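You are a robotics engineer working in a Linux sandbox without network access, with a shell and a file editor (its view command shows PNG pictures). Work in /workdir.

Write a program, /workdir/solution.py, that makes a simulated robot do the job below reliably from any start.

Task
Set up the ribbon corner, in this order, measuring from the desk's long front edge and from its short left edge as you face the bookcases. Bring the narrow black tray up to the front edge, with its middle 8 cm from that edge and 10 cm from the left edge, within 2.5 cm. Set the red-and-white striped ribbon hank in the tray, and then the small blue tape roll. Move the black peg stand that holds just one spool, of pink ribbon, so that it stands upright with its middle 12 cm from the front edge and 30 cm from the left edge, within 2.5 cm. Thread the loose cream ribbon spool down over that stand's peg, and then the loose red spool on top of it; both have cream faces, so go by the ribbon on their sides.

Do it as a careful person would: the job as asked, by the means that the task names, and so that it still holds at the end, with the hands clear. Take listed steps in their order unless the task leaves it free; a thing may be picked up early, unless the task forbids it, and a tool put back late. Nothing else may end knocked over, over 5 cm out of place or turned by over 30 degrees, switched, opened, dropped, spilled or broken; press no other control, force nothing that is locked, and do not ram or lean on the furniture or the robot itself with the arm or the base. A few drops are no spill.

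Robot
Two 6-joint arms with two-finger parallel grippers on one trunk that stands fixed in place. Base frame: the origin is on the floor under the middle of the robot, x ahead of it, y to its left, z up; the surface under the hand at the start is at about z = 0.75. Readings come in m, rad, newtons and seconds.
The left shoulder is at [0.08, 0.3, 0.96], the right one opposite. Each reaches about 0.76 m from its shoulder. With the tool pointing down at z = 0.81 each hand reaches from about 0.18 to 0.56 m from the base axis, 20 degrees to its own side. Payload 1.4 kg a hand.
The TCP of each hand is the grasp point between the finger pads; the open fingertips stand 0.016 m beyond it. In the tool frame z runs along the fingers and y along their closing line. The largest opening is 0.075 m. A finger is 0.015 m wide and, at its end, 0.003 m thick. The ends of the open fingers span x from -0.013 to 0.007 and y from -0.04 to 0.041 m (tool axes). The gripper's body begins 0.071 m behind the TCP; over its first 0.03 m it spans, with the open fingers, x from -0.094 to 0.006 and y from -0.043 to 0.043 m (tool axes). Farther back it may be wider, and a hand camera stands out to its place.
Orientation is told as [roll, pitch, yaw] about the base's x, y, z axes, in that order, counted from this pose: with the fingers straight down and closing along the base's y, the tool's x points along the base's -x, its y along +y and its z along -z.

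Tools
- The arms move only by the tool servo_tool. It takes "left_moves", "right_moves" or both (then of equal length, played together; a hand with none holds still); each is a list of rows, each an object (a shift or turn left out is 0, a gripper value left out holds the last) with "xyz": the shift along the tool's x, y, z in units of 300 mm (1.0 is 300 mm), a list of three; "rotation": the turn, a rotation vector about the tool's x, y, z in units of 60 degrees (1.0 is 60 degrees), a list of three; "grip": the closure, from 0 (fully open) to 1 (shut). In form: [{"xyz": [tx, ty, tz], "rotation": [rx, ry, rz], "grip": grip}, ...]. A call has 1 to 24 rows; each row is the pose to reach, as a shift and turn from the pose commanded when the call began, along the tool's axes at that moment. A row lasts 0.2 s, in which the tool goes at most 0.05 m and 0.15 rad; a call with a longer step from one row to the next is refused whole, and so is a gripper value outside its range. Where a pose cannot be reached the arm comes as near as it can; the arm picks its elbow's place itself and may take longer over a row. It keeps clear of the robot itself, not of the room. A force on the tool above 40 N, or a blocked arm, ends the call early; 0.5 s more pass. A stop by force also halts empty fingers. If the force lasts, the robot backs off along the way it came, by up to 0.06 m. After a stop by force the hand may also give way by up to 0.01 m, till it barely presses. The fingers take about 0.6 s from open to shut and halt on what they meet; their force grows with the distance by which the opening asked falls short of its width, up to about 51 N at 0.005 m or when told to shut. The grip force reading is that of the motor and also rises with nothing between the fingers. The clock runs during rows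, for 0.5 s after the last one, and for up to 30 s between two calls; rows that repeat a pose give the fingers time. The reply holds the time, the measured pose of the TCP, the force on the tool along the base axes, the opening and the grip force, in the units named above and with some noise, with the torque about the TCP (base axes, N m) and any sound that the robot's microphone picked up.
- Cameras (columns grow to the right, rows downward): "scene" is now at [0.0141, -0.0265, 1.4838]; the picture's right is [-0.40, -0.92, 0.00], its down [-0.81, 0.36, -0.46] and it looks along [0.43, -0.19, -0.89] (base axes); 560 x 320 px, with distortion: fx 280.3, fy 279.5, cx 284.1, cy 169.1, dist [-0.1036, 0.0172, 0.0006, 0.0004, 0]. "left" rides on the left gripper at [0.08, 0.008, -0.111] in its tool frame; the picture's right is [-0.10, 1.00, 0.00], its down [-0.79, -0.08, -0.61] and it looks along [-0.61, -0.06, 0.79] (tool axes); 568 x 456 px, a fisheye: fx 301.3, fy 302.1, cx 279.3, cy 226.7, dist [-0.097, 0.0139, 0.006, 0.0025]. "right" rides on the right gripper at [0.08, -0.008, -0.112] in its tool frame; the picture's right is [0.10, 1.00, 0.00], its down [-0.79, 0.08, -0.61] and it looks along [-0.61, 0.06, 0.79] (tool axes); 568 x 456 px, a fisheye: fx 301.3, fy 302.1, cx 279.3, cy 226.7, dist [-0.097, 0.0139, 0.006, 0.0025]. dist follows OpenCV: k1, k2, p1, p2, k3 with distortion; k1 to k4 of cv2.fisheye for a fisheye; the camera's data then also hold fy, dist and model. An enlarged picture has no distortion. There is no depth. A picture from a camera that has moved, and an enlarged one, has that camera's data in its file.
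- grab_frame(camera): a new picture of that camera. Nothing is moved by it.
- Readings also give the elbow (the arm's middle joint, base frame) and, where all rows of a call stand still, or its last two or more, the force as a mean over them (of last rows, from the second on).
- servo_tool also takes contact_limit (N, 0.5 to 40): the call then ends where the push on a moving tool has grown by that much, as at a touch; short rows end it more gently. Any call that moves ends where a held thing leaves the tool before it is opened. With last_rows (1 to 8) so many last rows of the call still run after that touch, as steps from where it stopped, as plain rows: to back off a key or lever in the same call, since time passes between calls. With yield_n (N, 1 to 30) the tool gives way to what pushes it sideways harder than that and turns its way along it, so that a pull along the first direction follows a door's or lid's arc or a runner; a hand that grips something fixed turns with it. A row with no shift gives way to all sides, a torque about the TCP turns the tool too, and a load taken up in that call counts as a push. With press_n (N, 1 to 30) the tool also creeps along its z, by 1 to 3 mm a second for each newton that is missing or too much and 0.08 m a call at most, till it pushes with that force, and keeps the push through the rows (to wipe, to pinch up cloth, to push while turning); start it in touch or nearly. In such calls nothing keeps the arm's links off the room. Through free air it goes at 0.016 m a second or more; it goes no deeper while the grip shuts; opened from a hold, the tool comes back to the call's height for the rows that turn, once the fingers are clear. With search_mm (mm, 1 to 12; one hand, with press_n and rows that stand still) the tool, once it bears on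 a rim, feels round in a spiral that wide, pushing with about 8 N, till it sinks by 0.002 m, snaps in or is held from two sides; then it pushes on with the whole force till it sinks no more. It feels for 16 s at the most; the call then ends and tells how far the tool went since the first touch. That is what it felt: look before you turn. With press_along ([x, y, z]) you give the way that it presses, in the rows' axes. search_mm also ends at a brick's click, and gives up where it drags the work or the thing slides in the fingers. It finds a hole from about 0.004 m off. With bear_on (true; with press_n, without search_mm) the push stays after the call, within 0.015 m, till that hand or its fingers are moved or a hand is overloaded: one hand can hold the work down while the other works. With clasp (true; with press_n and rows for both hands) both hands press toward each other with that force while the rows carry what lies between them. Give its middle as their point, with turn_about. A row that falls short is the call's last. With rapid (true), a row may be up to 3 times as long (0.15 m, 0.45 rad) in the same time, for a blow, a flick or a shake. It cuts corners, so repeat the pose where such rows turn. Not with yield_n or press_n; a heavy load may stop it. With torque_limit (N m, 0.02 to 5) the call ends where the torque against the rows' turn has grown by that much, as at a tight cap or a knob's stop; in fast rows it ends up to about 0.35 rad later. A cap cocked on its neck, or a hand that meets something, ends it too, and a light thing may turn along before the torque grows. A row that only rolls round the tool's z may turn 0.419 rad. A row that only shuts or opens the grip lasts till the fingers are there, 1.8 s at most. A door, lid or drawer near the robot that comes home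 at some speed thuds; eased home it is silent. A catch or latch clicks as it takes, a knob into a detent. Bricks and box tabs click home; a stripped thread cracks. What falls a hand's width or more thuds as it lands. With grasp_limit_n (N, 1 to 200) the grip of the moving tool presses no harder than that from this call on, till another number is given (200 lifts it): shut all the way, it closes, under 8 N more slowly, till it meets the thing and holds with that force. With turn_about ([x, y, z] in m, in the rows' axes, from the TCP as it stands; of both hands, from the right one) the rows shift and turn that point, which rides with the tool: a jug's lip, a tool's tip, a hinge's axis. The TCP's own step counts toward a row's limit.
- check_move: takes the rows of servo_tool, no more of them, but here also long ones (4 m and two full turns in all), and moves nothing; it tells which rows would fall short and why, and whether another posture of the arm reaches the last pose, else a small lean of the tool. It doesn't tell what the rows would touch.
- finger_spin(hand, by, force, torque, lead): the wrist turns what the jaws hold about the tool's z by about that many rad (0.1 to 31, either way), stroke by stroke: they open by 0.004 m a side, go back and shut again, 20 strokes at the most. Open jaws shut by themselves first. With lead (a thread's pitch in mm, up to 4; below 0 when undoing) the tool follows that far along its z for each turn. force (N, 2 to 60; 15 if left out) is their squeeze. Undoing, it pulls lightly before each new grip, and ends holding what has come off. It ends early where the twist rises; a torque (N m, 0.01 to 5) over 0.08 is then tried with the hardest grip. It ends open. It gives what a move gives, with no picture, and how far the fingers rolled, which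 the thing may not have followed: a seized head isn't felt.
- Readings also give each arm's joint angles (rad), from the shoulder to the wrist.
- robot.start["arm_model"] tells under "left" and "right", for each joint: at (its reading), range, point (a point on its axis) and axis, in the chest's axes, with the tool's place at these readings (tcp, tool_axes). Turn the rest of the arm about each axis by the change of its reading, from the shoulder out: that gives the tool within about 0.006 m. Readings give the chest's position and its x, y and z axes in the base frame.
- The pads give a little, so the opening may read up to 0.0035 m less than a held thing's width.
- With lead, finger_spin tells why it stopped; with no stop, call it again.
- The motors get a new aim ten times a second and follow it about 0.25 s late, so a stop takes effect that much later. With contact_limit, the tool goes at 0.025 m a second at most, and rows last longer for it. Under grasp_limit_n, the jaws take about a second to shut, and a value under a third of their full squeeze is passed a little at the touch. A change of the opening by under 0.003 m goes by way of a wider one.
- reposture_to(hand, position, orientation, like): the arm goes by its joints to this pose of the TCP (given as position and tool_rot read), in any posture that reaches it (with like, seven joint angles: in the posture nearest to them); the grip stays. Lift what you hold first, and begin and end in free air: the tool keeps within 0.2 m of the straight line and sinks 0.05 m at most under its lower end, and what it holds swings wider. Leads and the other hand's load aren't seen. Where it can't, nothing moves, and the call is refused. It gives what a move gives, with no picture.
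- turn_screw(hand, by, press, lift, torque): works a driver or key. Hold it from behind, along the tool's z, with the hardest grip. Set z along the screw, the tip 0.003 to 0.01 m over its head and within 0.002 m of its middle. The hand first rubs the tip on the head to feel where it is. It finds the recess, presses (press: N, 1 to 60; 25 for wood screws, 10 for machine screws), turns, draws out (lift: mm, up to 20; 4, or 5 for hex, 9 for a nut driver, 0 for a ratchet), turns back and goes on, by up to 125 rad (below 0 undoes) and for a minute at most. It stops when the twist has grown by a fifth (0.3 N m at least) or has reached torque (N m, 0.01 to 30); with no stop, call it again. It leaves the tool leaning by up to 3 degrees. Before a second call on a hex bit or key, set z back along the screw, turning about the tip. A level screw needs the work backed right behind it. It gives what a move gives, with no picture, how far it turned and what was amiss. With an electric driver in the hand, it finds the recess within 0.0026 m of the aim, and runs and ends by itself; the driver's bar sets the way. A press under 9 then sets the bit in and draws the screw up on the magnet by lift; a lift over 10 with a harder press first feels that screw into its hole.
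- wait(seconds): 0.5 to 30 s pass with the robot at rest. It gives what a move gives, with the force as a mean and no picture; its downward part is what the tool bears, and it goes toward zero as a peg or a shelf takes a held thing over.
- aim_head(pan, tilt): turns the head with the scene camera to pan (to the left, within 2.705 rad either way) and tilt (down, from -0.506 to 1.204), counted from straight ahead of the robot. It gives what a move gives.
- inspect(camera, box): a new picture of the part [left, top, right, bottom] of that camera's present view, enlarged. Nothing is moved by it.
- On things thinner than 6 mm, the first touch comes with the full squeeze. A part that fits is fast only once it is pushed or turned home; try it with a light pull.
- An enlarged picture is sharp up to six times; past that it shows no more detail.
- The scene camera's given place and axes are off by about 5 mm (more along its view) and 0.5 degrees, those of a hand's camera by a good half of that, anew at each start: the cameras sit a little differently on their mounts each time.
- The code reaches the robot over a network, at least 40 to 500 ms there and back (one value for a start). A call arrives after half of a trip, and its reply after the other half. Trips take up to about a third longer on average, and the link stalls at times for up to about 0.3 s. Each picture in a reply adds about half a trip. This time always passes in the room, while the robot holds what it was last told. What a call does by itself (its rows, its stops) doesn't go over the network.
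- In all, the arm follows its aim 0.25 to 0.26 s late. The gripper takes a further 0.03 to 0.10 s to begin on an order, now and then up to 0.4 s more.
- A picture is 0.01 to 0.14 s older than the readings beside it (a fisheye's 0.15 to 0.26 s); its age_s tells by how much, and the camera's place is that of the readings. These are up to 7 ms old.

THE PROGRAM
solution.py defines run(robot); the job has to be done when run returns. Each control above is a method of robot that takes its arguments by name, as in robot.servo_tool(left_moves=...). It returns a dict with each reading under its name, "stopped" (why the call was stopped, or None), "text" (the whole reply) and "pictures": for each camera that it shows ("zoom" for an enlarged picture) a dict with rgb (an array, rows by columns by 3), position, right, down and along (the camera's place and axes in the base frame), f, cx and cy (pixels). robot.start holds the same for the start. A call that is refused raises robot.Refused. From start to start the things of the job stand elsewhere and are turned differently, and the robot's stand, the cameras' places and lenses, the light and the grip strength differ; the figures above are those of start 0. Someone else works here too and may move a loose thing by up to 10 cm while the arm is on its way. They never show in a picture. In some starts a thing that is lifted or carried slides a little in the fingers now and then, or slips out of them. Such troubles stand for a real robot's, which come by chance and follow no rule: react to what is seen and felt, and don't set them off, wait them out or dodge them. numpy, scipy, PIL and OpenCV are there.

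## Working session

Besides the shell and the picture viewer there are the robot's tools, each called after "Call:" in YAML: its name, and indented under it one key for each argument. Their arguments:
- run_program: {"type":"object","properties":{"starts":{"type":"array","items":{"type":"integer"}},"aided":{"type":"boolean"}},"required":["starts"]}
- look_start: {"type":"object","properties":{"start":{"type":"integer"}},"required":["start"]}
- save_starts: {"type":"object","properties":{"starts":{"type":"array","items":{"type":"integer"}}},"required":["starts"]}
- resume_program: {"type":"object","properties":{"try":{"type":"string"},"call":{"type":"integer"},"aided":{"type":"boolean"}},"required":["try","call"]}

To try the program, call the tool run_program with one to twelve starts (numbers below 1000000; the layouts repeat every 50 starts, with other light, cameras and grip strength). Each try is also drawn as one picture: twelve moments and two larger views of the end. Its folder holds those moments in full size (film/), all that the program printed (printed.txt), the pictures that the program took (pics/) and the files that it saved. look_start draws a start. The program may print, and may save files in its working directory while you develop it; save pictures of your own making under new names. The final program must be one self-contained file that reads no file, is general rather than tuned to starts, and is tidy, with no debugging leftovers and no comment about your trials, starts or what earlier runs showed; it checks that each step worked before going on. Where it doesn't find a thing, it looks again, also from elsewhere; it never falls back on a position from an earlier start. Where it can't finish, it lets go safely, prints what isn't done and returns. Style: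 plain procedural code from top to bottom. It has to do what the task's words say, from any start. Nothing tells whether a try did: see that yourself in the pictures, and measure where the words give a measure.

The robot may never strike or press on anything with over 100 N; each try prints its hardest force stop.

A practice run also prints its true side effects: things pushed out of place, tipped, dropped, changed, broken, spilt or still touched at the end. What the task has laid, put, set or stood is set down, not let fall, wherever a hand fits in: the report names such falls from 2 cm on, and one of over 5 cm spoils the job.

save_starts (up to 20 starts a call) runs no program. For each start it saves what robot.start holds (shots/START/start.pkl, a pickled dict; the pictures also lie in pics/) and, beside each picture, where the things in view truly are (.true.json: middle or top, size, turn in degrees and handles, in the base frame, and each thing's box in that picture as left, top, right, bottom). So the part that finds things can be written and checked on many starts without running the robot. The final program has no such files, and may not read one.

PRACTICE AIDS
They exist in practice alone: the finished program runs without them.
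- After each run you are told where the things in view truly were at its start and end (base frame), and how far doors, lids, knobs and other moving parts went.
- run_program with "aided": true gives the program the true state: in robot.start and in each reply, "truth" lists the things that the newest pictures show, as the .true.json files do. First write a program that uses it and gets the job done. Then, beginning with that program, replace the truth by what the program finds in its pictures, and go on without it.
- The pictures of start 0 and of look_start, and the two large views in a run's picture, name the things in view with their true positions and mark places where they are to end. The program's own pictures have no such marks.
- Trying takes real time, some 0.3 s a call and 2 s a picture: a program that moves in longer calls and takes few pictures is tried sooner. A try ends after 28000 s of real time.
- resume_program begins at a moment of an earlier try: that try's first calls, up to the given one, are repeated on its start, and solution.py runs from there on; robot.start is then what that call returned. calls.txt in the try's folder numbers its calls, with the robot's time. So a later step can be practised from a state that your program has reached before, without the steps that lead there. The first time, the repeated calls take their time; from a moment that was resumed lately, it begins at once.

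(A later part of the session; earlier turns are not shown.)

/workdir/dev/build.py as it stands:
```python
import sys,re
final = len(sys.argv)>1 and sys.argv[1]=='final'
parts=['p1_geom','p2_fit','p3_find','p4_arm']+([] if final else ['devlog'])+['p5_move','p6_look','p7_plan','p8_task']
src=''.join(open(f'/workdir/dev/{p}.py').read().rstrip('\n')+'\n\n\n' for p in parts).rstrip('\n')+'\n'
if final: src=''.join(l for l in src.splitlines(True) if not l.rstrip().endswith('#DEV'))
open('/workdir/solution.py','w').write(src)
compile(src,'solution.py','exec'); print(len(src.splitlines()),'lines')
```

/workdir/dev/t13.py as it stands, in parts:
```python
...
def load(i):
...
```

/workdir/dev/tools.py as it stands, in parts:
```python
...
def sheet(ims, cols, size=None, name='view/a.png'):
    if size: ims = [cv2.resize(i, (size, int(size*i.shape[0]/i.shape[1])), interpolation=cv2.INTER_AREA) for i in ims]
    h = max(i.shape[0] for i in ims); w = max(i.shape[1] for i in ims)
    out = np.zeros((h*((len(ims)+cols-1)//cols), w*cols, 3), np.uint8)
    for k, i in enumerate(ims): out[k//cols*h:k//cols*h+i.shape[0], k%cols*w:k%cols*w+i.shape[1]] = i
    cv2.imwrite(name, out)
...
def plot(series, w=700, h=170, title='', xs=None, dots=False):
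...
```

```bash
cd /workdir && python3 dev/build.py && cat > /tmp/f.py <<'EOF'
import numpy as np, cv2
exec(open('dev/tools.py').read())
ims=[]
for s in (7,21):
  for r in pickle.load(open(f'runs/025_start{s}/fric.pkl','rb')):
    for j in (0,1,2,3,4):
        ims.append(plot([r[:,j]-r[:,6+j]],w=330,h=170,title=f's{s} j{j}',xs=[r[:,j]]))
sheet(ims,5)
EOF
python3 /tmp/f.py
```

```text
1595 lines
```

View /workdir/view/a.png

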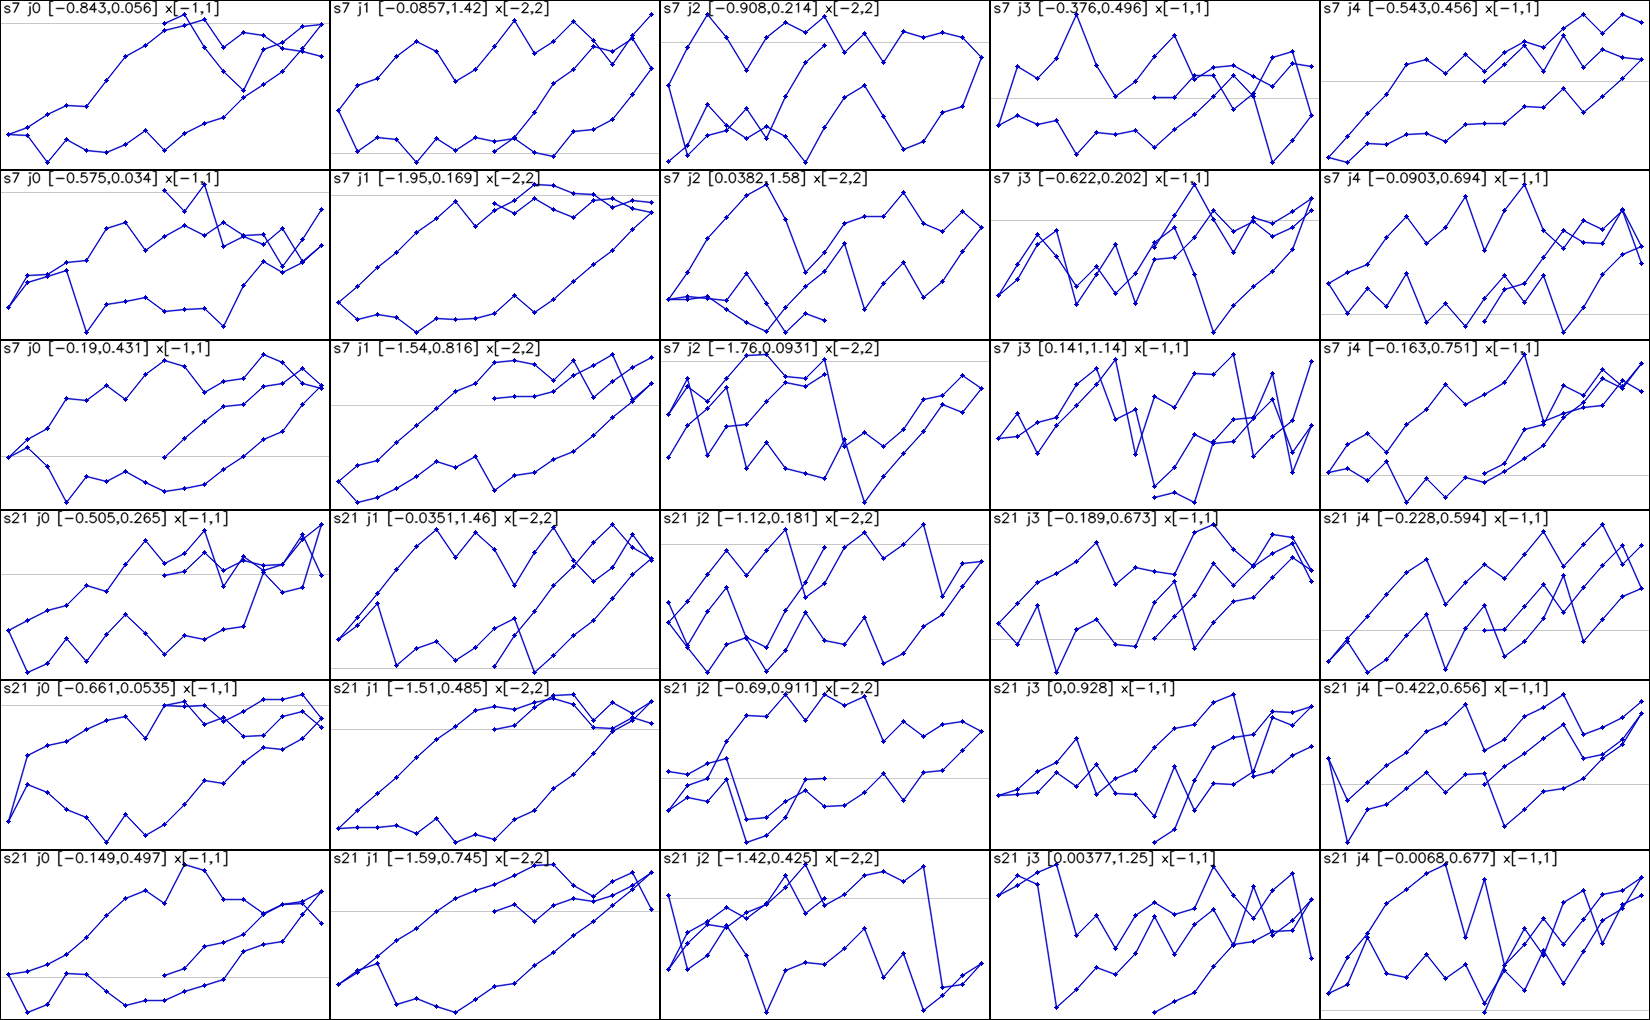

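```bash
cd /workdir && wc -l dev/p*.py && cat dev/p1_geom.py dev/p4_arm.py
```

```text
  166 dev/p1_geom.py
  237 dev/p2_fit.py
  158 dev/p3_find.py
  129 dev/p4_arm.py
  167 dev/p5_move.py
  247 dev/p6_look.py
  101 dev/p7_plan.py
  363 dev/p8_task.py
 1568 total
"""Sets up the ribbon corner: tray, hank, tape roll, peg stand and two spools."""
from functools import partial
from itertools import product

import cv2
import numpy as np
from scipy.spatial import cKDTree
from scipy.spatial.transform import Rotation

UP = np.array([0.0, 0.0, 1.0])
TOOL_DOWN = np.diag([-1.0, 1.0, -1.0])
DESK_Z = 0.75

# Places on the desk count from its front left corner: x away from the front edge, y to the left.
GOALS = {"tray": (0.08, -0.10), "stand": (0.12, -0.30)}
WORK_AREA = (0.58, 0.66)
LOOKOUTS = ((0.05, -0.12), (0.05, -0.4), (0.2, -0.12), (0.2, -0.4))
SPOOLS = ("cream spool", "red spool")
NAMES = ("tray", "hank", "roll", "stand", *SPOOLS)
PARCEL_HEIGHT = 0.22
ROUNDS = 16

# Sizes of the things, in metres.
TRAY_SIZE = np.array([0.0557, 0.135, 0.0165])
TRAY_FLOOR, TRAY_WALL, TRAY_DIVIDER = 0.004, 0.003, 0.0224
HANK_SIZE = np.array([0.047, 0.027, 0.015])
HANK_ROUNDING, STRIPE_WIDTH, STRIPE_START, STRIPE_SLANT = 0.0042, 0.00618, -0.0191, 0.21
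ROLL_RADIUS, ROLL_BORE, ROLL_HEIGHT = 0.018, 0.01224, 0.01625
SPOOL_RADIUS, SPOOL_BORE, SPOOL_HEIGHT, RIBBON_RADIUS = 0.034, 0.0054, 0.023, 0.032
PEG_RADIUS, STAND_HEIGHT, STAND_FOOT = 0.004, 0.14, 0.008
STACK_BASE = STAND_FOOT + SPOOL_HEIGHT
TRAY_CORNER, TRAY_UNDER, TRAY_LIP = 0.008, 0.0045, 0.0008


# ---------------------------------------------------------------- geometry

def norm(v):
    return np.linalg.norm(v, axis=-1)


def unit(v):
    return v / np.maximum(norm(v), 1e-12)[..., None]


def turn(vector):
    return Rotation.from_rotvec(vector).as_matrix()


def turn_vector(matrix):
    return Rotation.from_matrix(matrix).as_rotvec()


def turn_onto(a, b):
    """The shortest rotation that takes direction a to direction b."""
    axis = np.cross(a, b)
    return turn(unit(axis) * np.arctan2(norm(axis), a @ b))


def angle_between(a, b):
    return np.arctan2(norm(np.cross(a, b)), a @ b)


def frame(rotation, position):
    result = np.eye(4)
    result[:3, :3], result[:3, 3] = rotation, position
    return result


def upright(position, yaw=0.0):
    return frame(turn(UP * yaw), position)


def yaw_of(pose):
    return np.arctan2(pose[1, 0] - pose[0, 1], pose[0, 0] + pose[1, 1])


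def shifted(pose, shift):
    return frame(pose[:3, :3], pose[:3, 3] + shift)


def inverse(pose):
    return frame(pose[:3, :3].T, -pose[:3, :3].T @ pose[:3, 3])


def apply(pose, points):
    return np.asarray(points) @ pose[:3, :3].T + pose[:3, 3]


def ring(radius, z, count=48):
    a = (np.arange(count) + 0.5) * 2 * np.pi / count
    return np.column_stack([radius * np.cos(a), radius * np.sin(a), np.full(count, z)])


def rounded_outline(half_x, half_y, radius, z):
    circle = ring(radius, z, 24)
    return circle + np.sign(circle) * [half_x - radius, half_y - radius, 0]


# ---------------------------------------------------------------- cameras

def camera_axes(view):
    return np.array([view["right"], view["down"], view["along"]])


def moved_view(view, pose):
    right, down, along = camera_axes(view) @ pose[:3, :3].T
    return dict(view, position=apply(pose, view["position"]), right=right, down=down, along=along)


def project(view, points):
    local = (np.asarray(points, float) - view["position"]) @ camera_axes(view).T
    x, y, z = local[..., 0], local[..., 1], local[..., 2]
    if view.get("model") == "fisheye":
        off_axis = np.maximum(np.hypot(x, y), 1e-12)
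        a = np.arctan2(off_axis, z)
        gain = a * np.polyval([*view["dist"][::-1], 1.0], a * a) / off_axis
        x, y = x * gain, y * gain
    else:
        x, y = x / np.maximum(z, 1e-3), y / np.maximum(z, 1e-3)
        if view.get("model") == "radial":
            k1, k2, p1, p2, k3 = view["dist"]
            r2 = x * x + y * y
            gain = np.polyval([k3, k2, k1, 1.0], r2)
            x, y = (x * gain + 2 * p1 * x * y + p2 * (r2 + 2 * x * x),
                    y * gain + p1 * (r2 + 2 * y * y) + 2 * p2 * x * y)
    return np.stack([view["f"] * x + view["cx"], view.get("fy", view["f"]) * y + view["cy"]], -1)


def sight_line(view, pixel):
    """The direction in which a pixel looks."""
    matrix = np.array([[view["f"], 0, view["cx"]], [0, view.get("fy", view["f"]), view["cy"]], [0, 0, 1.0]])
    pixel = np.array([[pixel]], float)
    if view.get("model") == "fisheye":
        xy = cv2.fisheye.undistortPoints(pixel, matrix, np.array(view["dist"], float))
    else:
        xy = cv2.undistortPoints(pixel, matrix, np.array(view.get("dist", np.zeros(5)), float))
    return unit(np.append(xy.ravel(), 1.0) @ camera_axes(view))


def point_at_height(view, pixel, z):
    ray = sight_line(view, pixel)
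    return view["position"] + ray * (z - view["position"][2]) / min(ray[2], -1e-3)


def sample(image, pixels):
    pixels = np.asarray(pixels, np.float32)
    grid = pixels.reshape(pixels.shape[0], -1, 2)
    values = cv2.remap(image, grid[..., 0], grid[..., 1], cv2.INTER_LINEAR, borderMode=cv2.BORDER_REPLICATE)
    return values.reshape(pixels.shape[:-1] + image.shape[2:])


def in_picture(view, pixels, border=2):
    height, width = view["rgb"].shape[:2]
    return np.all((pixels >= border) & (pixels <= [width - 1 - border, height - 1 - border]), axis=-1)


def hide(view, parts):
    """Marks the pixels that these convex parts cover, so that no edge is sought there."""
    for points in parts:
        points = points[(points - view["position"]) @ view["along"] > 0.01]
        if len(points) > 2:
            hull = cv2.convexHull(np.clip(project(view, points), -5000, 5000).round().astype(np.int32))
            cv2.fillConvexPoly(view["hidden"], hull, 1)
            cv2.polylines(view["hidden"], [hull], True, 1, 5)


# ---------------------------------------------------------------- the arms

SHOULDERS = {"left": np.array([0.06, 0.3, 0.96]), "right": np.array([0.06, -0.3, 0.96])}
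SHOULDER_AHEAD, UPPER_ARM, FOREARM, WRIST = 0.02, 0.264, 0.2522, 0.074
WRIST_IN_TOOL = np.array([-0.0434, 0.0, -0.1666])
JOINT_LOW = np.array([-2.5, -1.5, -0.2, -1.29, -1.53, -2.05])
JOINT_HIGH = np.array([2.5, 2.05, 2.8, 1.77, 1.53, 2.05])
FRICTION = np.radians([0.06, 0.58, 0.24, 0.12, 0.19, 0.1])
LONGEST_REACH = 0.5135
WIDE_OPEN, GRIP_FORCE = 0.075, 35
PARKED = {"left": np.array([0.33, 0.43, 0.92]), "right": np.array([0.33, -0.43, 0.92])}


def other(side):
    return "left" if side == "right" else "right"


def hand_pose(position, yaw=0.0, pitch=0.0, lean=0.0):
    """The tool with its fingers down, swung forward by the pitch and then turned by the yaw."""
    return frame(Rotation.from_euler("ZXY", [yaw, lean, -pitch]).as_matrix() @ TOOL_DOWN, position)


def hand_numbers(pose):
    yaw, lean, pitch = Rotation.from_matrix(pose[:3, :3] @ TOOL_DOWN).as_euler("ZXY")
    return np.array([*pose[:3, 3], yaw, -pitch, lean])


def poses_between(start, end, step, turn_step):
    first, last = hand_numbers(start), hand_numbers(end)
    count = int(max(norm(last[:3] - first[:3]) / step, norm(last[3:] - first[3:]) / turn_step)) + 1
    return [hand_pose(numbers[:3], *numbers[3:]) for numbers in np.linspace(first, last, count + 1)[1:]]


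def pose_from_joints(side, joints):
    swing, shoulder, elbow, nod, lean, roll = joints
    slopes = np.cumsum([shoulder, elbow, nod])
    lengths = np.array([UPPER_ARM, FOREARM, WRIST])
    wrist = turn(UP * swing) @ [SHOULDER_AHEAD + lengths @ np.sin(slopes), 0, lengths @ np.cos(slopes)]
    rotation = turn(UP * swing) @ Rotation.from_euler("YXZ", [slopes[2] - np.pi, lean, roll]).as_matrix() @ TOOL_DOWN
    return frame(rotation, SHOULDERS[side] + wrist - rotation @ WRIST_IN_TOOL)


def joints_for(side, pose):
    """The joint angles for a tool pose, and how much farther the arm could stretch there."""
    wrist = apply(pose, WRIST_IN_TOOL) - SHOULDERS[side]
    swing = np.arctan2(wrist[1], wrist[0])
    tilt, lean, roll = Rotation.from_matrix(turn(-UP * swing) @ pose[:3, :3] @ TOOL_DOWN).as_euler("YXZ")
    ahead = np.hypot(wrist[0], wrist[1]) - SHOULDER_AHEAD + WRIST * np.sin(tilt)
    above = wrist[2] + WRIST * np.cos(tilt)
    reach = np.hypot(ahead, above)
    elbow = np.arccos((min(reach, LONGEST_REACH) ** 2 - UPPER_ARM ** 2 - FOREARM ** 2) / (2 * UPPER_ARM * FOREARM))
    shoulder = np.arctan2(ahead, above) - np.arctan2(FOREARM * np.sin(elbow), UPPER_ARM + FOREARM * np.cos(elbow))
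    return np.array([swing, shoulder, elbow, tilt + np.pi - shoulder - elbow, lean, roll]), LONGEST_REACH - reach


def corrected(side, errors, reading):
    """Where the tool truly is, given the errors of the arm's six joints and of its place."""
    joints = joints_for(side, reading)[0]
    change = pose_from_joints(side, joints + errors[:6]) @ inverse(pose_from_joints(side, joints))
    return shifted(change @ reading, errors[6:])


def as_read(side, errors, pose):
    """What the readings say when the tool is truly at this pose, and the room that the joints have left."""
    joints, stretch = joints_for(side, shifted(pose, -errors[6:]))
    joints = joints - errors[:6]
    room = min(stretch, 0.1 * np.min(np.minimum(joints - JOINT_LOW, JOINT_HIGH - joints)))
    return pose_from_joints(side, joints), room


# ---------------------------------------------------------------- what takes up room

BODIES = {"tray": [(TRAY_SIZE / 2, TRAY_CORNER, 0.0)],
          "hank": [(HANK_SIZE / 2, HANK_ROUNDING, 0.0)],
          "roll": [(np.array([ROLL_RADIUS, ROLL_RADIUS, ROLL_HEIGHT / 2]), ROLL_RADIUS, 0.0)],
          "spool": [(np.array([SPOOL_RADIUS, SPOOL_RADIUS, SPOOL_HEIGHT / 2]), SPOOL_RADIUS, 0.0)],
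          "stand": [(np.array([SPOOL_RADIUS, SPOOL_RADIUS, STACK_BASE / 2]), SPOOL_RADIUS, STACK_BASE / 2),
                    (np.array([PEG_RADIUS, PEG_RADIUS, STAND_HEIGHT / 2]), PEG_RADIUS, STAND_HEIGHT / 2)]}


def block(first, last, counts):
    """Points on the skin of a block between two rectangles, each given as x, x, y, y, z."""
    u, v, w = np.meshgrid(*(np.linspace(0, 1, count) for count in counts), indexing="ij")
    skin = (u % 1 == 0) | (v % 1 == 0) | (w % 1 == 0)
    x0, x1, y0, y1, z = (np.array(first) + w[skin][:, None] * np.subtract(last, first)).T
    return np.column_stack([x0 + u[skin] * (x1 - x0), y0 + v[skin] * (y1 - y0), z])


def finger_parts(opening):
    inner = opening / 2
    finger = np.vstack([block((-0.007, 0.007, inner, inner + 0.003, 0.016), (-0.03, 0.007, inner, inner + 0.008, -0.004), (4, 2, 4)),
                        block((-0.04, 0.007, inner, inner + 0.011, -0.012), (-0.094, 0.007, inner, inner + 0.025, -0.053), (8, 2, 5)),
                        block((-0.094, 0.007, inner, inner + 0.025, -0.06), (-0.094, 0.007, inner, inner + 0.025, -0.07), (8, 2, 2))])
    return [finger, finger * [1, -1, 1]]


def hand_parts(side):
    """The gripper's body, its motor and wrist, the camera's stalk and the camera, in the tool's frame."""
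    y = 0.008 if side == "left" else -0.008
    return [block((-0.094, 0.006, -0.05, 0.05, -0.066), (-0.094, 0.006, -0.05, 0.05, -0.1), (10, 10, 4)),
            np.vstack([ring(0.036, z, 18) + [WRIST_IN_TOOL[0], 0, 0] for z in np.arange(-0.11, -0.26, -0.013)]),
            block((-0.01, 0.07, y - 0.01, y + 0.01, -0.113), (-0.01, 0.07, y - 0.01, y + 0.01, -0.135), (8, 3, 3)),
            block((0.07, 0.096, y - 0.013, y + 0.013, -0.108), (0.07, 0.098, y - 0.013, y + 0.013, -0.136), (3, 3, 3))]


HAND_PARTS = {side: hand_parts(side) for side in SHOULDERS}


def thing_parts(name):
    parts = []
    for half, radius, middle in BODIES[kind_of(name)]:
        outline = rounded_outline(half[0], half[1], radius, 0.0)
        sides = np.linspace(outline, np.roll(outline, 1, axis=0), 1 if half[1] == radius else 10, endpoint=False)
        outline = sides.reshape(-1, 3)[::1 if half[1] == radius else 2]
        parts.append(np.vstack([outline + UP * z for z in np.linspace(middle - half[2], middle + half[2], 2 + int(half[2] / 0.01))]))
    return parts


def distance_to(name, pose, points):
    """How near the points come to a thing."""
    local = apply(inverse(pose), points)
    nearest = np.inf
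    for half, radius, middle in BODIES[kind_of(name)]:
        beyond = np.maximum(np.abs(local - UP * middle) - half + [radius, radius, 0], 0)
        beside = np.maximum(np.hypot(beyond[:, 0], beyond[:, 1]) - radius, 0)
        nearest = min(nearest, np.hypot(beside, beyond[:, 2]).min())
    return nearest
```

```bash
cd /workdir && cat dev/p5_move.py dev/p6_look.py
```

```text
# ---------------------------------------------------------------- moving

class Setback(Exception):
    """A step did not work out; the hands let go and the desk is looked at anew."""


def read_pose(reply, side):
    rotation = Rotation.from_euler("xyz", reply[f"{side}_tool_rot"]).as_matrix()
    return frame(rotation @ TOOL_DOWN, reply[f"{side}_position"])


def tool_pose(cell, side):
    return corrected(side, cell[side]["errors"], read_pose(cell["reply"], side))


def opening_of(cell, side):
    return cell["reply"][f"{side}_opening"]


def hand_in_room(cell, side):
    tool = tool_pose(cell, side)
    return [apply(tool, part) for part in finger_parts(opening_of(cell, side)) + HAND_PARTS[side]]


def thing_in_room(cell, name):
    return [apply(cell["things"][name], part) for part in thing_parts(name)]


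def update_load(cell, side):
    """What a hand holds goes where the hand goes."""
    tool = tool_pose(cell, side)
    for name, in_hand in cell[side]["load"].items():
        cell["things"][name] = tool @ in_hand


def send(cell, side, rows, **options):
    cell["reply"] = cell["robot"].servo_tool(**{f"{side}_moves": rows}, **options)
    update_load(cell, side)
    if cell["reply"]["stopped"]:
        raise Setback(f"the {side} hand was stopped: {cell['reply']['stopped']}")


def play(cell, side, poses):
    """Takes the tool through these poses, one row each. Each joint is led by as much as its friction holds back."""
    arm = cell[side]
    joints = first = joints_for(side, read_pose(cell["reply"], side))[0]
    here, lead, rows = inverse(pose_from_joints(side, joints + arm["lead"])), arm["lead"], []
    for pose in poses:
        change = joints_for(side, as_read(side, arm["errors"], pose)[0])[0] - joints
        joints, lead = joints + change, np.clip(lead + 6 * change, -FRICTION, FRICTION)
        step = here @ pose_from_joints(side, joints + lead)
        rows.append({"xyz": (step[:3, 3] / 0.3).tolist(), "rotation": (turn_vector(step[:3, :3]) * 3 / np.pi).tolist()})
    arm["lead"] = np.zeros(6)
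    send(cell, side, rows + rows[-1:])
    reached = joints_for(side, read_pose(cell["reply"], side))[0]
    slid = (np.abs(reached - first) > 0.002) & (np.abs(lead) == FRICTION)
    arm["lead"] = np.where(slid, lead, np.clip(joints + lead - reached, -FRICTION, FRICTION))


def set_opening(cell, side, opening):
    send(cell, side, [{"grip": float(np.clip(1 - opening / WIDE_OPEN, 0, 1))}], grasp_limit_n=GRIP_FORCE)


def within_reach(cell, side, pose):
    return corrected(side, cell[side]["errors"], as_read(side, cell[side]["errors"], pose)[0])


def move_to(cell, side, target, step=0.03):
    poses = poses_between(tool_pose(cell, side), target, step, 0.085)
    for first in range(0, len(poses), 23):
        play(cell, side, poses[first:first + 23])


def settle(cell, side, target, tolerance=0.001, tries=6):
    """Nudges the tool until it is there or something holds it up; returns how far it still is off."""
    target = within_reach(cell, side, target)
    for attempt in range(tries + 1):
        tool = tool_pose(cell, side)
        miss = target[:3, 3] - tool[:3, 3]
        twist = norm(turn_vector(target[:3, :3] @ tool[:3, :3].T))
        held_up = attempt > 0 and miss[2] < -0.0015 and cell["reply"][f"{side}_wrist_force"][2] > 6
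        if attempt == tries or held_up or (norm(miss * [1, 1, 0.6]) < tolerance and twist < 20 * tolerance):
            note(f"  settle {side} n={attempt} miss={np.round(miss * 1e3, 1)} twist={np.degrees(twist):.1f}")  #DEV
            return miss
        move_to(cell, side, target, 0.01)


def lower(cell, side, target, step=0.003):
    """Goes down to a pose in short steps, steering for it on the way; says whether nothing held it up."""
    target = within_reach(cell, side, target)
    drop = max(tool_pose(cell, side)[2, 3] - target[2, 3], 0.0)
    for height in np.linspace(drop, 0.0, int(drop / step) + 2)[1:]:
        aside = (tool_pose(cell, side) - target)[:3, 3] * [1, 1, 0]
        move_to(cell, side, shifted(target, UP * height + 0.35 * aside))
        note(f"  lower {side} {height * 1e3:.1f} miss={np.round((shifted(target, UP * height) - tool_pose(cell, side))[:3, 3] * 1e3, 1)} F={cell['reply'][side + '_wrist_force']}")  #DEV
        if tool_pose(cell, side)[2, 3] - target[2, 3] > height + 0.0035:
            return False
    return True


# ---------------------------------------------------------------- keeping clear

def room_around(cell, points, ignoring=()):
    """How near the points come to the things, to the parcels and to the robot's trunk."""
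    gaps = [distance_to(name, pose, points) for name, pose in cell["things"].items() if name not in ignoring]
    gaps.append(np.min(points[:, 0] - np.where(points[:, 2] < 0.88, 0.16, 0.125)))
    on_desk = apply(inverse(cell["desk"]), points)
    to_parcels = sample(cell["parcels"], np.column_stack([-on_desk[:, 1], on_desk[:, 0]]) / 0.01)
    gaps.append(np.min(np.maximum(to_parcels, on_desk[:, 2] - PARCEL_HEIGHT)))
    return min(gaps)


def route_room(cell, side, stops, least):
    """The narrowest gap on the way through these stops; gives up once it is under the least."""
    arm = cell[side]
    points = np.vstack(finger_parts(opening_of(cell, side)) + HAND_PARTS[side]
                       + [apply(in_hand, part) for name, in_hand in arm["load"].items() for part in thing_parts(name)])
    other_hand = cKDTree(np.vstack(hand_in_room(cell, other(side))))
    narrowest = np.inf
    for pose in stops[:1] + [pose for a, b in zip(stops, stops[1:]) for pose in poses_between(a, b, 0.02, 0.15)]:
        reading, room = as_read(side, arm["errors"], pose)
        placed = apply(corrected(side, arm["errors"], reading), points)
        narrowest = min(narrowest, room + 0.04, room_around(cell, placed, arm["load"]), placed[:, 2].min() - DESK_Z,
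                        other_hand.query(placed[::4], distance_upper_bound=0.1)[0].min() - 0.02)
        if narrowest < least:
            break
    return narrowest


def travel(cell, side, target):
    """Goes up, across and down to a pose; a load is carried as low as the way allows."""
    start = tool_pose(cell, side)
    wanted = 0.02 if cell[side]["has looked"] else 0.04
    first, last = hand_numbers(start), hand_numbers(target)
    middle, aside = (first + last)[:2] / 2, unit(np.cross(UP, last[:3] - first[:3]))[:2]
    detours = [middle + aside * offset for offset in (0, -0.07, 0.07, -0.14, 0.14)] + [(first[0], last[1]), (last[0], first[1])]
    routes = []
    for rise, via in product(np.arange(0, 0.24, 0.015), detours):
        z = max(first[2], last[2]) + rise
        stops = [hand_pose([*place, z], *angles) for place, angles in
                 ((first[:2], first[3:]), (via, (first + last)[3:] / 2), (last[:2], last[3:]))]
        on_desk = apply(inverse(cell["desk"]), stops[1][:3, 3])
        if via is detours[0] or not cell[side]["load"] or (on_desk[0] > 0.04 and on_desk[1] < -0.04):
            length = norm(via - first[:2]) + norm(via - last[:2])
            routes.append((length + rise * (4.0 if cell[side]["load"] else 0.7), stops[::2] if via is detours[0] else stops))
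    best_cost, best = np.inf, None
    for cost, stops in sorted(routes, key=lambda route: route[0]):
        if cost >= best_cost:
            break
        least = max(0.003, wanted * (1 - np.sqrt(min(best_cost - cost, 2.0) / 2.0)))
        room = route_room(cell, side, stops, least)
        if room >= least:
            best_cost, best = cost + 2.0 * max(0, 1 - room / wanted) ** 2, stops
    if best is None:
        raise Setback(f"there is no clear way for the {side} hand")
    note(f" travel {side} to {np.round(last, 3)} z={best[0][2, 3]:.3f} stops={len(best)} cost={best_cost:.2f}")  #DEV
    for stop in best + [target]:
        tool = tool_pose(cell, side)
        if norm(stop[:3, 3] - tool[:3, 3]) > 0.004 or norm(stop[:3, :3] - tool[:3, :3]).max() > 0.03:
            move_to(cell, side, stop, 0.02 if cell[side]["load"] else 0.03)


def park(cell, side):
    if norm(tool_pose(cell, side)[:3, 3] - PARKED[side]) > 0.04:
        travel(cell, side, hand_pose(PARKED[side]))


# ---------------------------------------------------------------- looking

def learn_mount(arm, view, outline):
    """Finds how a hand's camera sits on its mount from the fingers in its picture; the clearest picture counts."""
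    mount, share, _ = fit(view, lambda eye: outline, np.eye(4), 0.005, 0.004, 0.004, 0.004, 0.004)
    if share > arm["mount share"]:
        arm["mount"], arm["mount share"] = mount, share
        note(f"   mount {np.round(mount[:3, 3] * 1e3, 2)} share {share:.2f}")  #DEV


def take_picture(cell, camera, around=None):
    """A new picture, enlarged to the given points if any, with the hands marked as hidden."""
    if around is None:
        picture = cell["robot"].grab_frame(camera=camera)["pictures"][camera]
    else:
        lens = cell["scene lens"] if camera == "scene" else moved_view(cell[camera]["lens"], tool_pose(cell, camera))
        size = np.array(lens["rgb"].shape[1::-1])
        pixels = np.clip(project(lens, around), 0, size)
        form = size / size[1] if camera == "scene" else np.ones(2)
        half = form * np.clip(np.max(np.ptp(pixels, axis=0) / form) / 2 + 4, size[1] / 12, size[1] / 2 - 1)
        middle = np.clip((pixels.min(0) + pixels.max(0)) / 2, half, size - half)
        box = [int(value) for value in (*(middle - half), *(middle + half))]
        picture = cell["robot"].inspect(camera=camera, box=box)["pictures"]["zoom"]
    view = prepared(picture)
    if camera != "scene":
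        lens = cell[camera]["lens"]
        reading = frame(camera_axes(view).T, view["position"]) @ inverse(frame(camera_axes(lens).T, lens["position"]))
        if around is None and opening_of(cell, camera) > WIDE_OPEN - 0.0005:
            learn_mount(cell[camera], moved_view(view, inverse(reading)), finger_edges(camera))
        view["tool"] = corrected(camera, cell[camera]["errors"], reading)
        view = moved_view(view, view["tool"] @ inverse(reading @ cell[camera]["mount"]))
        hide(view, [apply(view["tool"], part) for part in finger_parts(opening_of(cell, camera)) + HAND_PARTS[camera][:2]])
    for side in SHOULDERS:
        if side != camera:
            hide(view, hand_in_room(cell, side))
    return view


def surroundings(cell, name):
    points = np.vstack(thing_in_room(cell, name))
    return points + 0.008 * unit(points - points.mean(0))


def riders_on(cell, name):
    """The things that go along when this one is moved."""
    things = cell["things"]
    if name == "tray":
        return [rider for rider in ("hank", "roll") if rider in things and lies_in(things["tray"], things[rider][:3, 3])]
    return [rider for rider in things if name == "stand" and is_threaded(things, rider)]


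def record(cell, name, pose):
    """Notes a thing as resting at a pose, on the desk or in the tray."""
    things, kind = cell["things"], kind_of(name)
    floor = TRAY_FLOOR if kind in ("hank", "roll") and lies_in(things.get("tray"), pose[:3, 3]) else 0.0
    pose = upright([*pose[:2, 3], DESK_Z + floor + REST_HEIGHT[kind]], yaw_of(pose) if kind in ("tray", "hank") else 0.0)
    for rider in riders_on(cell, name) if name in things else []:
        things[rider] = pose @ inverse(things[name]) @ things[rider]
    things[name] = pose


def follow(cell, view, name, reach, tilt=0.08, height=0.02, shown=0.25):
    """Seeks a known thing near its last pose if enough of it is shown; returns its pose and covariance, or None."""
    kind, pose = kind_of(name), cell["things"][name]
    view = dict(view, hidden=view["hidden"].copy())
    covers = [*cell["left"]["load"], *cell["right"]["load"]] if name not in (*cell["left"]["load"], *cell["right"]["load"]) else []
    for cover in covers + (riders_on(cell, name) if name == "tray" else []):
        hide(view, thing_in_room(cell, cover))
    shape = shapes_of(kind, pose[:3, 3], cell["things"])[0]
    if len(edges_in_view(view, shape, pose)[0]) < shown * len(shape(apply(inverse(pose), view["position"]))):
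        return None
    pose, share, covariance = match(view, kind, [pose], reach, cell["things"], tilt, height)
    snap(view, kind, pose, f"{name} {share:.2f}")  #DEV
    return (pose, covariance) if share > GOOD_SHARE[kind] else None


def learn_errors(cell, side, reading, sightings):
    """Corrects an arm's joint errors by the known things that its camera sees (a Kalman filter)."""
    arm = cell[side]
    joints = joints_for(side, reading)[0]
    drift = 0.003 ** 2 + (0.012 * np.minimum(np.abs(joints - arm["joints"]), 1.0)) ** 2
    arm["spread"] = arm["spread"] + np.diag([*drift, 0.001 ** 2, 0.001 ** 2, 0.0003 ** 2])
    arm["joints"] = joints
    tool = corrected(side, arm["errors"], reading)
    for name in sorted(sightings, key=lambda name: norm((tool @ sightings[name][0] - cell["things"][name])[:2, 3])):
        (in_tool, covariance), known = sightings[name], cell["things"][name]
        seen = corrected(side, arm["errors"], reading) @ in_tool
        nudged = [corrected(side, arm["errors"] + 1e-4 * one, reading) @ in_tool for one in np.eye(9)]
        slopes = np.array([[*turn_vector(pose[:3, :3] @ seen[:3, :3].T), *(pose - seen)[:3, 3]] for pose in nudged]).T / 1e-4
        misfit = np.array([*turn_vector(turn_onto(seen[:3, 2], UP)), *(known - seen)[:3, 3]])
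        tilt = 0.06 if name in ("hank", "roll") else 0.01
        noise = covariance + np.diag([tilt, tilt, 1.0, 0.002, 0.002, 0.001]) ** 2
        expected = slopes @ arm["spread"] @ slopes.T + noise
        for rows in ([0, 1, 3, 4, 5], [0, 1, 5]):
            weights = np.linalg.inv(expected[np.ix_(rows, rows)])
            if misfit[rows] @ weights @ misfit[rows] < 20:
                gain = arm["spread"] @ slopes[rows].T @ weights
                arm["errors"] = arm["errors"] + gain @ misfit[rows]
                arm["spread"] = arm["spread"] - gain @ slopes[rows] @ arm["spread"]
                arm["has looked"] = True
                break
        note(f"   {name}: tilt {np.round(np.degrees(misfit[:2]), 1)} pos {np.round(misfit[3:] * 1e3, 1)} rows={len(rows)} chi={misfit[rows] @ weights @ misfit[rows]:.0f}")  #DEV


def look(cell, side, wanted=None, closely=False):
    """Measures the resting things that a hand's camera sees, or just one enlarged; says if the wanted one is there."""
    arm, things = cell[side], cell["things"]
    view = take_picture(cell, side, surroundings(cell, wanted) if closely else None)
    reading = as_read(side, arm["errors"], view["tool"])[0]
    sightings = {}
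    for name in [wanted] if closely else list(things):
        resting = name not in (*arm["load"], *cell[other(side)]["load"]) and not is_threaded(things, name)
        if resting and norm(things[name][:3, 3] - view["position"]) < (0.27 if name in ("hank", "roll") else 0.4):
            reach = 0.008 if closely else 0.02 if arm["has looked"] else 0.035
            result = follow(cell, view, name, reach, shown=0.25 if name == wanted else 0.7)
            if result:
                sightings[name] = (inverse(view["tool"]) @ result[0], result[1])
                note(f"   rel {name} {np.round(sightings[name][0][:3, 3] * 1e3, 1)} zoom={closely}")  #DEV
    learn_errors(cell, side, reading, sightings)
    for name in sorted(sightings, key=lambda name: name != "tray"):
        if name == wanted or norm(sightings[name][0][:3, 3]) < 0.12:
            record(cell, name, corrected(side, arm["errors"], reading) @ sightings[name][0])
    update_load(cell, side)
    note(f"  look {side}: {list(sightings)} errors {np.round(np.degrees(arm['errors'][:6]), 1)} {np.round(arm['errors'][6:] * 1e3, 1)}")  #DEV
    return wanted in sightings


def slide_between_pads(before, after):
    """The change from one pose in the hand to another, as far as the flat pads allow it."""
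    rotation = turn(turn_vector(after[:3, :3] @ before[:3, :3].T) * [0, 1, 0])
    return frame(rotation, (after[:3, 3] - rotation @ before[:3, 3]) * [1, 0, 1])


def look_at_load(cell, side):
    """Measures in an enlarged picture how the load sits between the fingers."""
    arm = cell[side]
    name = next(iter(arm["load"]))
    for _ in range(2):
        view = take_picture(cell, side, surroundings(cell, name))
        result = follow(cell, view, name, 0.012)
        if result:
            slide = slide_between_pads(arm["load"][name], inverse(view["tool"]) @ result[0])
            note(f"   in hand {name}: {np.round(((slide @ arm['load'][name]) - arm['load'][name])[:3, 3] * 1e3, 1)} rot {np.round(np.degrees(turn_vector(slide[:3, :3])), 1)} at {np.round((inverse(view['tool']) @ result[0])[:3, 3] * 1e3, 1)}")  #DEV
            arm["load"] = {carried: slide @ in_hand for carried, in_hand in arm["load"].items()}
            return update_load(cell, side)
    raise Setback(f"the {name} is not seen between the fingers")


def spool_name(cell, view, pose):
    """Which spool this is, by the ribbon on its side."""
    redness = ribbon_redness(view, pose)
    if "tool" not in view and (redness is None or 0.04 < redness < 0.25):
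        view = take_picture(cell, "scene", apply(pose, thing_parts("spool")[0]))
        redness = ribbon_redness(view, fit(view, spool_edges, pose, tilt=0.01, height=0.002)[0])
    note(f"  redness {redness}")  #DEV
    if redness is None or 0.07 < redness < 0.2:
        return None
    return "red spool" if redness > 0.1 else "cream spool"


def seek(cell, view, missing):
    """Searches a picture for the missing things and strikes those that it finds off the list."""
    things = cell["things"]
    leeway = (0.06, 0.02) if "tool" in view else (0.01, 0.002)
    for kind in ("tray", "stand", "roll", "hank", "spool"):
        if not any(kind_of(name) == kind for name in missing):
            continue
        unknown = dict(view, hidden=view["hidden"].copy())
        for name in things:
            if name not in missing and name != "tray" and not is_threaded(things, name):
                hide(unknown, thing_in_room(cell, name))
        for pose in search(unknown, kind, cell["desk"], things, *leeway):
            snap(view, kind, pose, f"found {kind}")  #DEV
            name = spool_name(cell, view, pose) if kind == "spool" else kind
            if name in missing:
                record(cell, name, pose)
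                missing.remove(name)


def count_stack(cell):
    """Sees by the height of the top face how many of the loose spools are on the stand."""
    things = cell["things"]
    view = take_picture(cell, "scene", apply(things["stand"], np.vstack([ring(0.05, 0.0), ring(0.05, 0.1)])))
    seats = [shifted(things["stand"], UP * (STACK_BASE + (level - 0.5) * SPOOL_HEIGHT)) for level in range(3)]
    shares = [fit(view, spool_edges, seat, 0.003, 0.01, 0.001, 0.001, 0.001)[1] for seat in seats]
    snap(view, "spool", seats[np.argmax(shares)], f"stack {np.round(shares, 2)}")  #DEV
    for level, name in enumerate(SPOOLS, 1) if max(shares) > GOOD_SHARE["spool"] else []:
        if level <= np.argmax(shares):
            things[name] = seats[level]
        elif is_threaded(things, name):
            del things[name]


def work_area(cell, xs=(-0.06, WORK_AREA[0] - 0.06), ys=(0.05, 0.04 - WORK_AREA[1])):
    return apply(cell["desk"], [[x, y, 0.0] for x in xs for y in ys])


def survey(cell):
    """Finds all things anew: from the head, then in closer pictures, then with the hands' cameras."""
    for side in SHOULDERS:
        park(cell, side)
    view = take_picture(cell, "scene", work_area(cell))
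    things, missing = cell["things"], []
    for name in NAMES:
        if name == SPOOLS[0] and "stand" not in missing and any(is_threaded(things, spool) for spool in SPOOLS):
            count_stack(cell)
        if not is_threaded(things, name):
            result = name in things and follow(cell, view, name, 0.02, 0.01, 0.002)
            if result:
                record(cell, name, result[0])
            else:
                missing.append(name)
    seek(cell, view, missing)
    for xs, ys in product(((-0.03, 0.2), (0.15, 0.4), (0.33, WORK_AREA[0])), ((0.03, -0.38), (-0.3, -WORK_AREA[1]))):
        if missing:
            seek(cell, take_picture(cell, "scene", work_area(cell, xs, ys)), missing)
    for x, y in LOOKOUTS:
        if missing:
            side = "left" if y > -0.25 else "right"
            travel(cell, side, hand_pose(apply(cell["desk"], [x, y, 0.17]), 0.0, 0.3))
            look(cell, side)
            seek(cell, take_picture(cell, side), missing)
            park(cell, side)
    for name in missing:
        things.pop(name, None)
    note_things(cell)  #DEV


def get_bearings(cell):
    """Clears the view, turns the head to the desk and finds its corner and the parcels on it."""
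    for side in SHOULDERS:
        move_to(cell, side, shifted(tool_pose(cell, side), UP * 0.04))
        move_to(cell, side, hand_pose(PARKED[side]))
    for pan, tilt in ((0.0, 1.0), (0.25, 1.15), (-0.25, 0.9)):
        cell["reply"] = cell["robot"].aim_head(pan=pan, tilt=tilt)
        view = cell["scene lens"] = take_picture(cell, "scene")
        cell["desk"] = find_desk(view)
        if cell["desk"] is not None:
            closer = find_desk(take_picture(cell, "scene", work_area(cell, (-0.08, 0.42), (0.06, -0.45))))
            note(f"desk raw {cell['desk'][:2, 3]} {yaw_of(cell['desk']):.3f} closer {None if closer is None else (closer[:2, 3], round(yaw_of(closer), 3))}")  #DEV
            if closer is not None and norm(closer[:3, 3] - cell["desk"][:3, 3]) < 0.025:
                cell["desk"] = closer
            cell["parcels"] = find_parcels(view, cell["desk"])
            return
    raise Setback("the desk's corner was not found")
```

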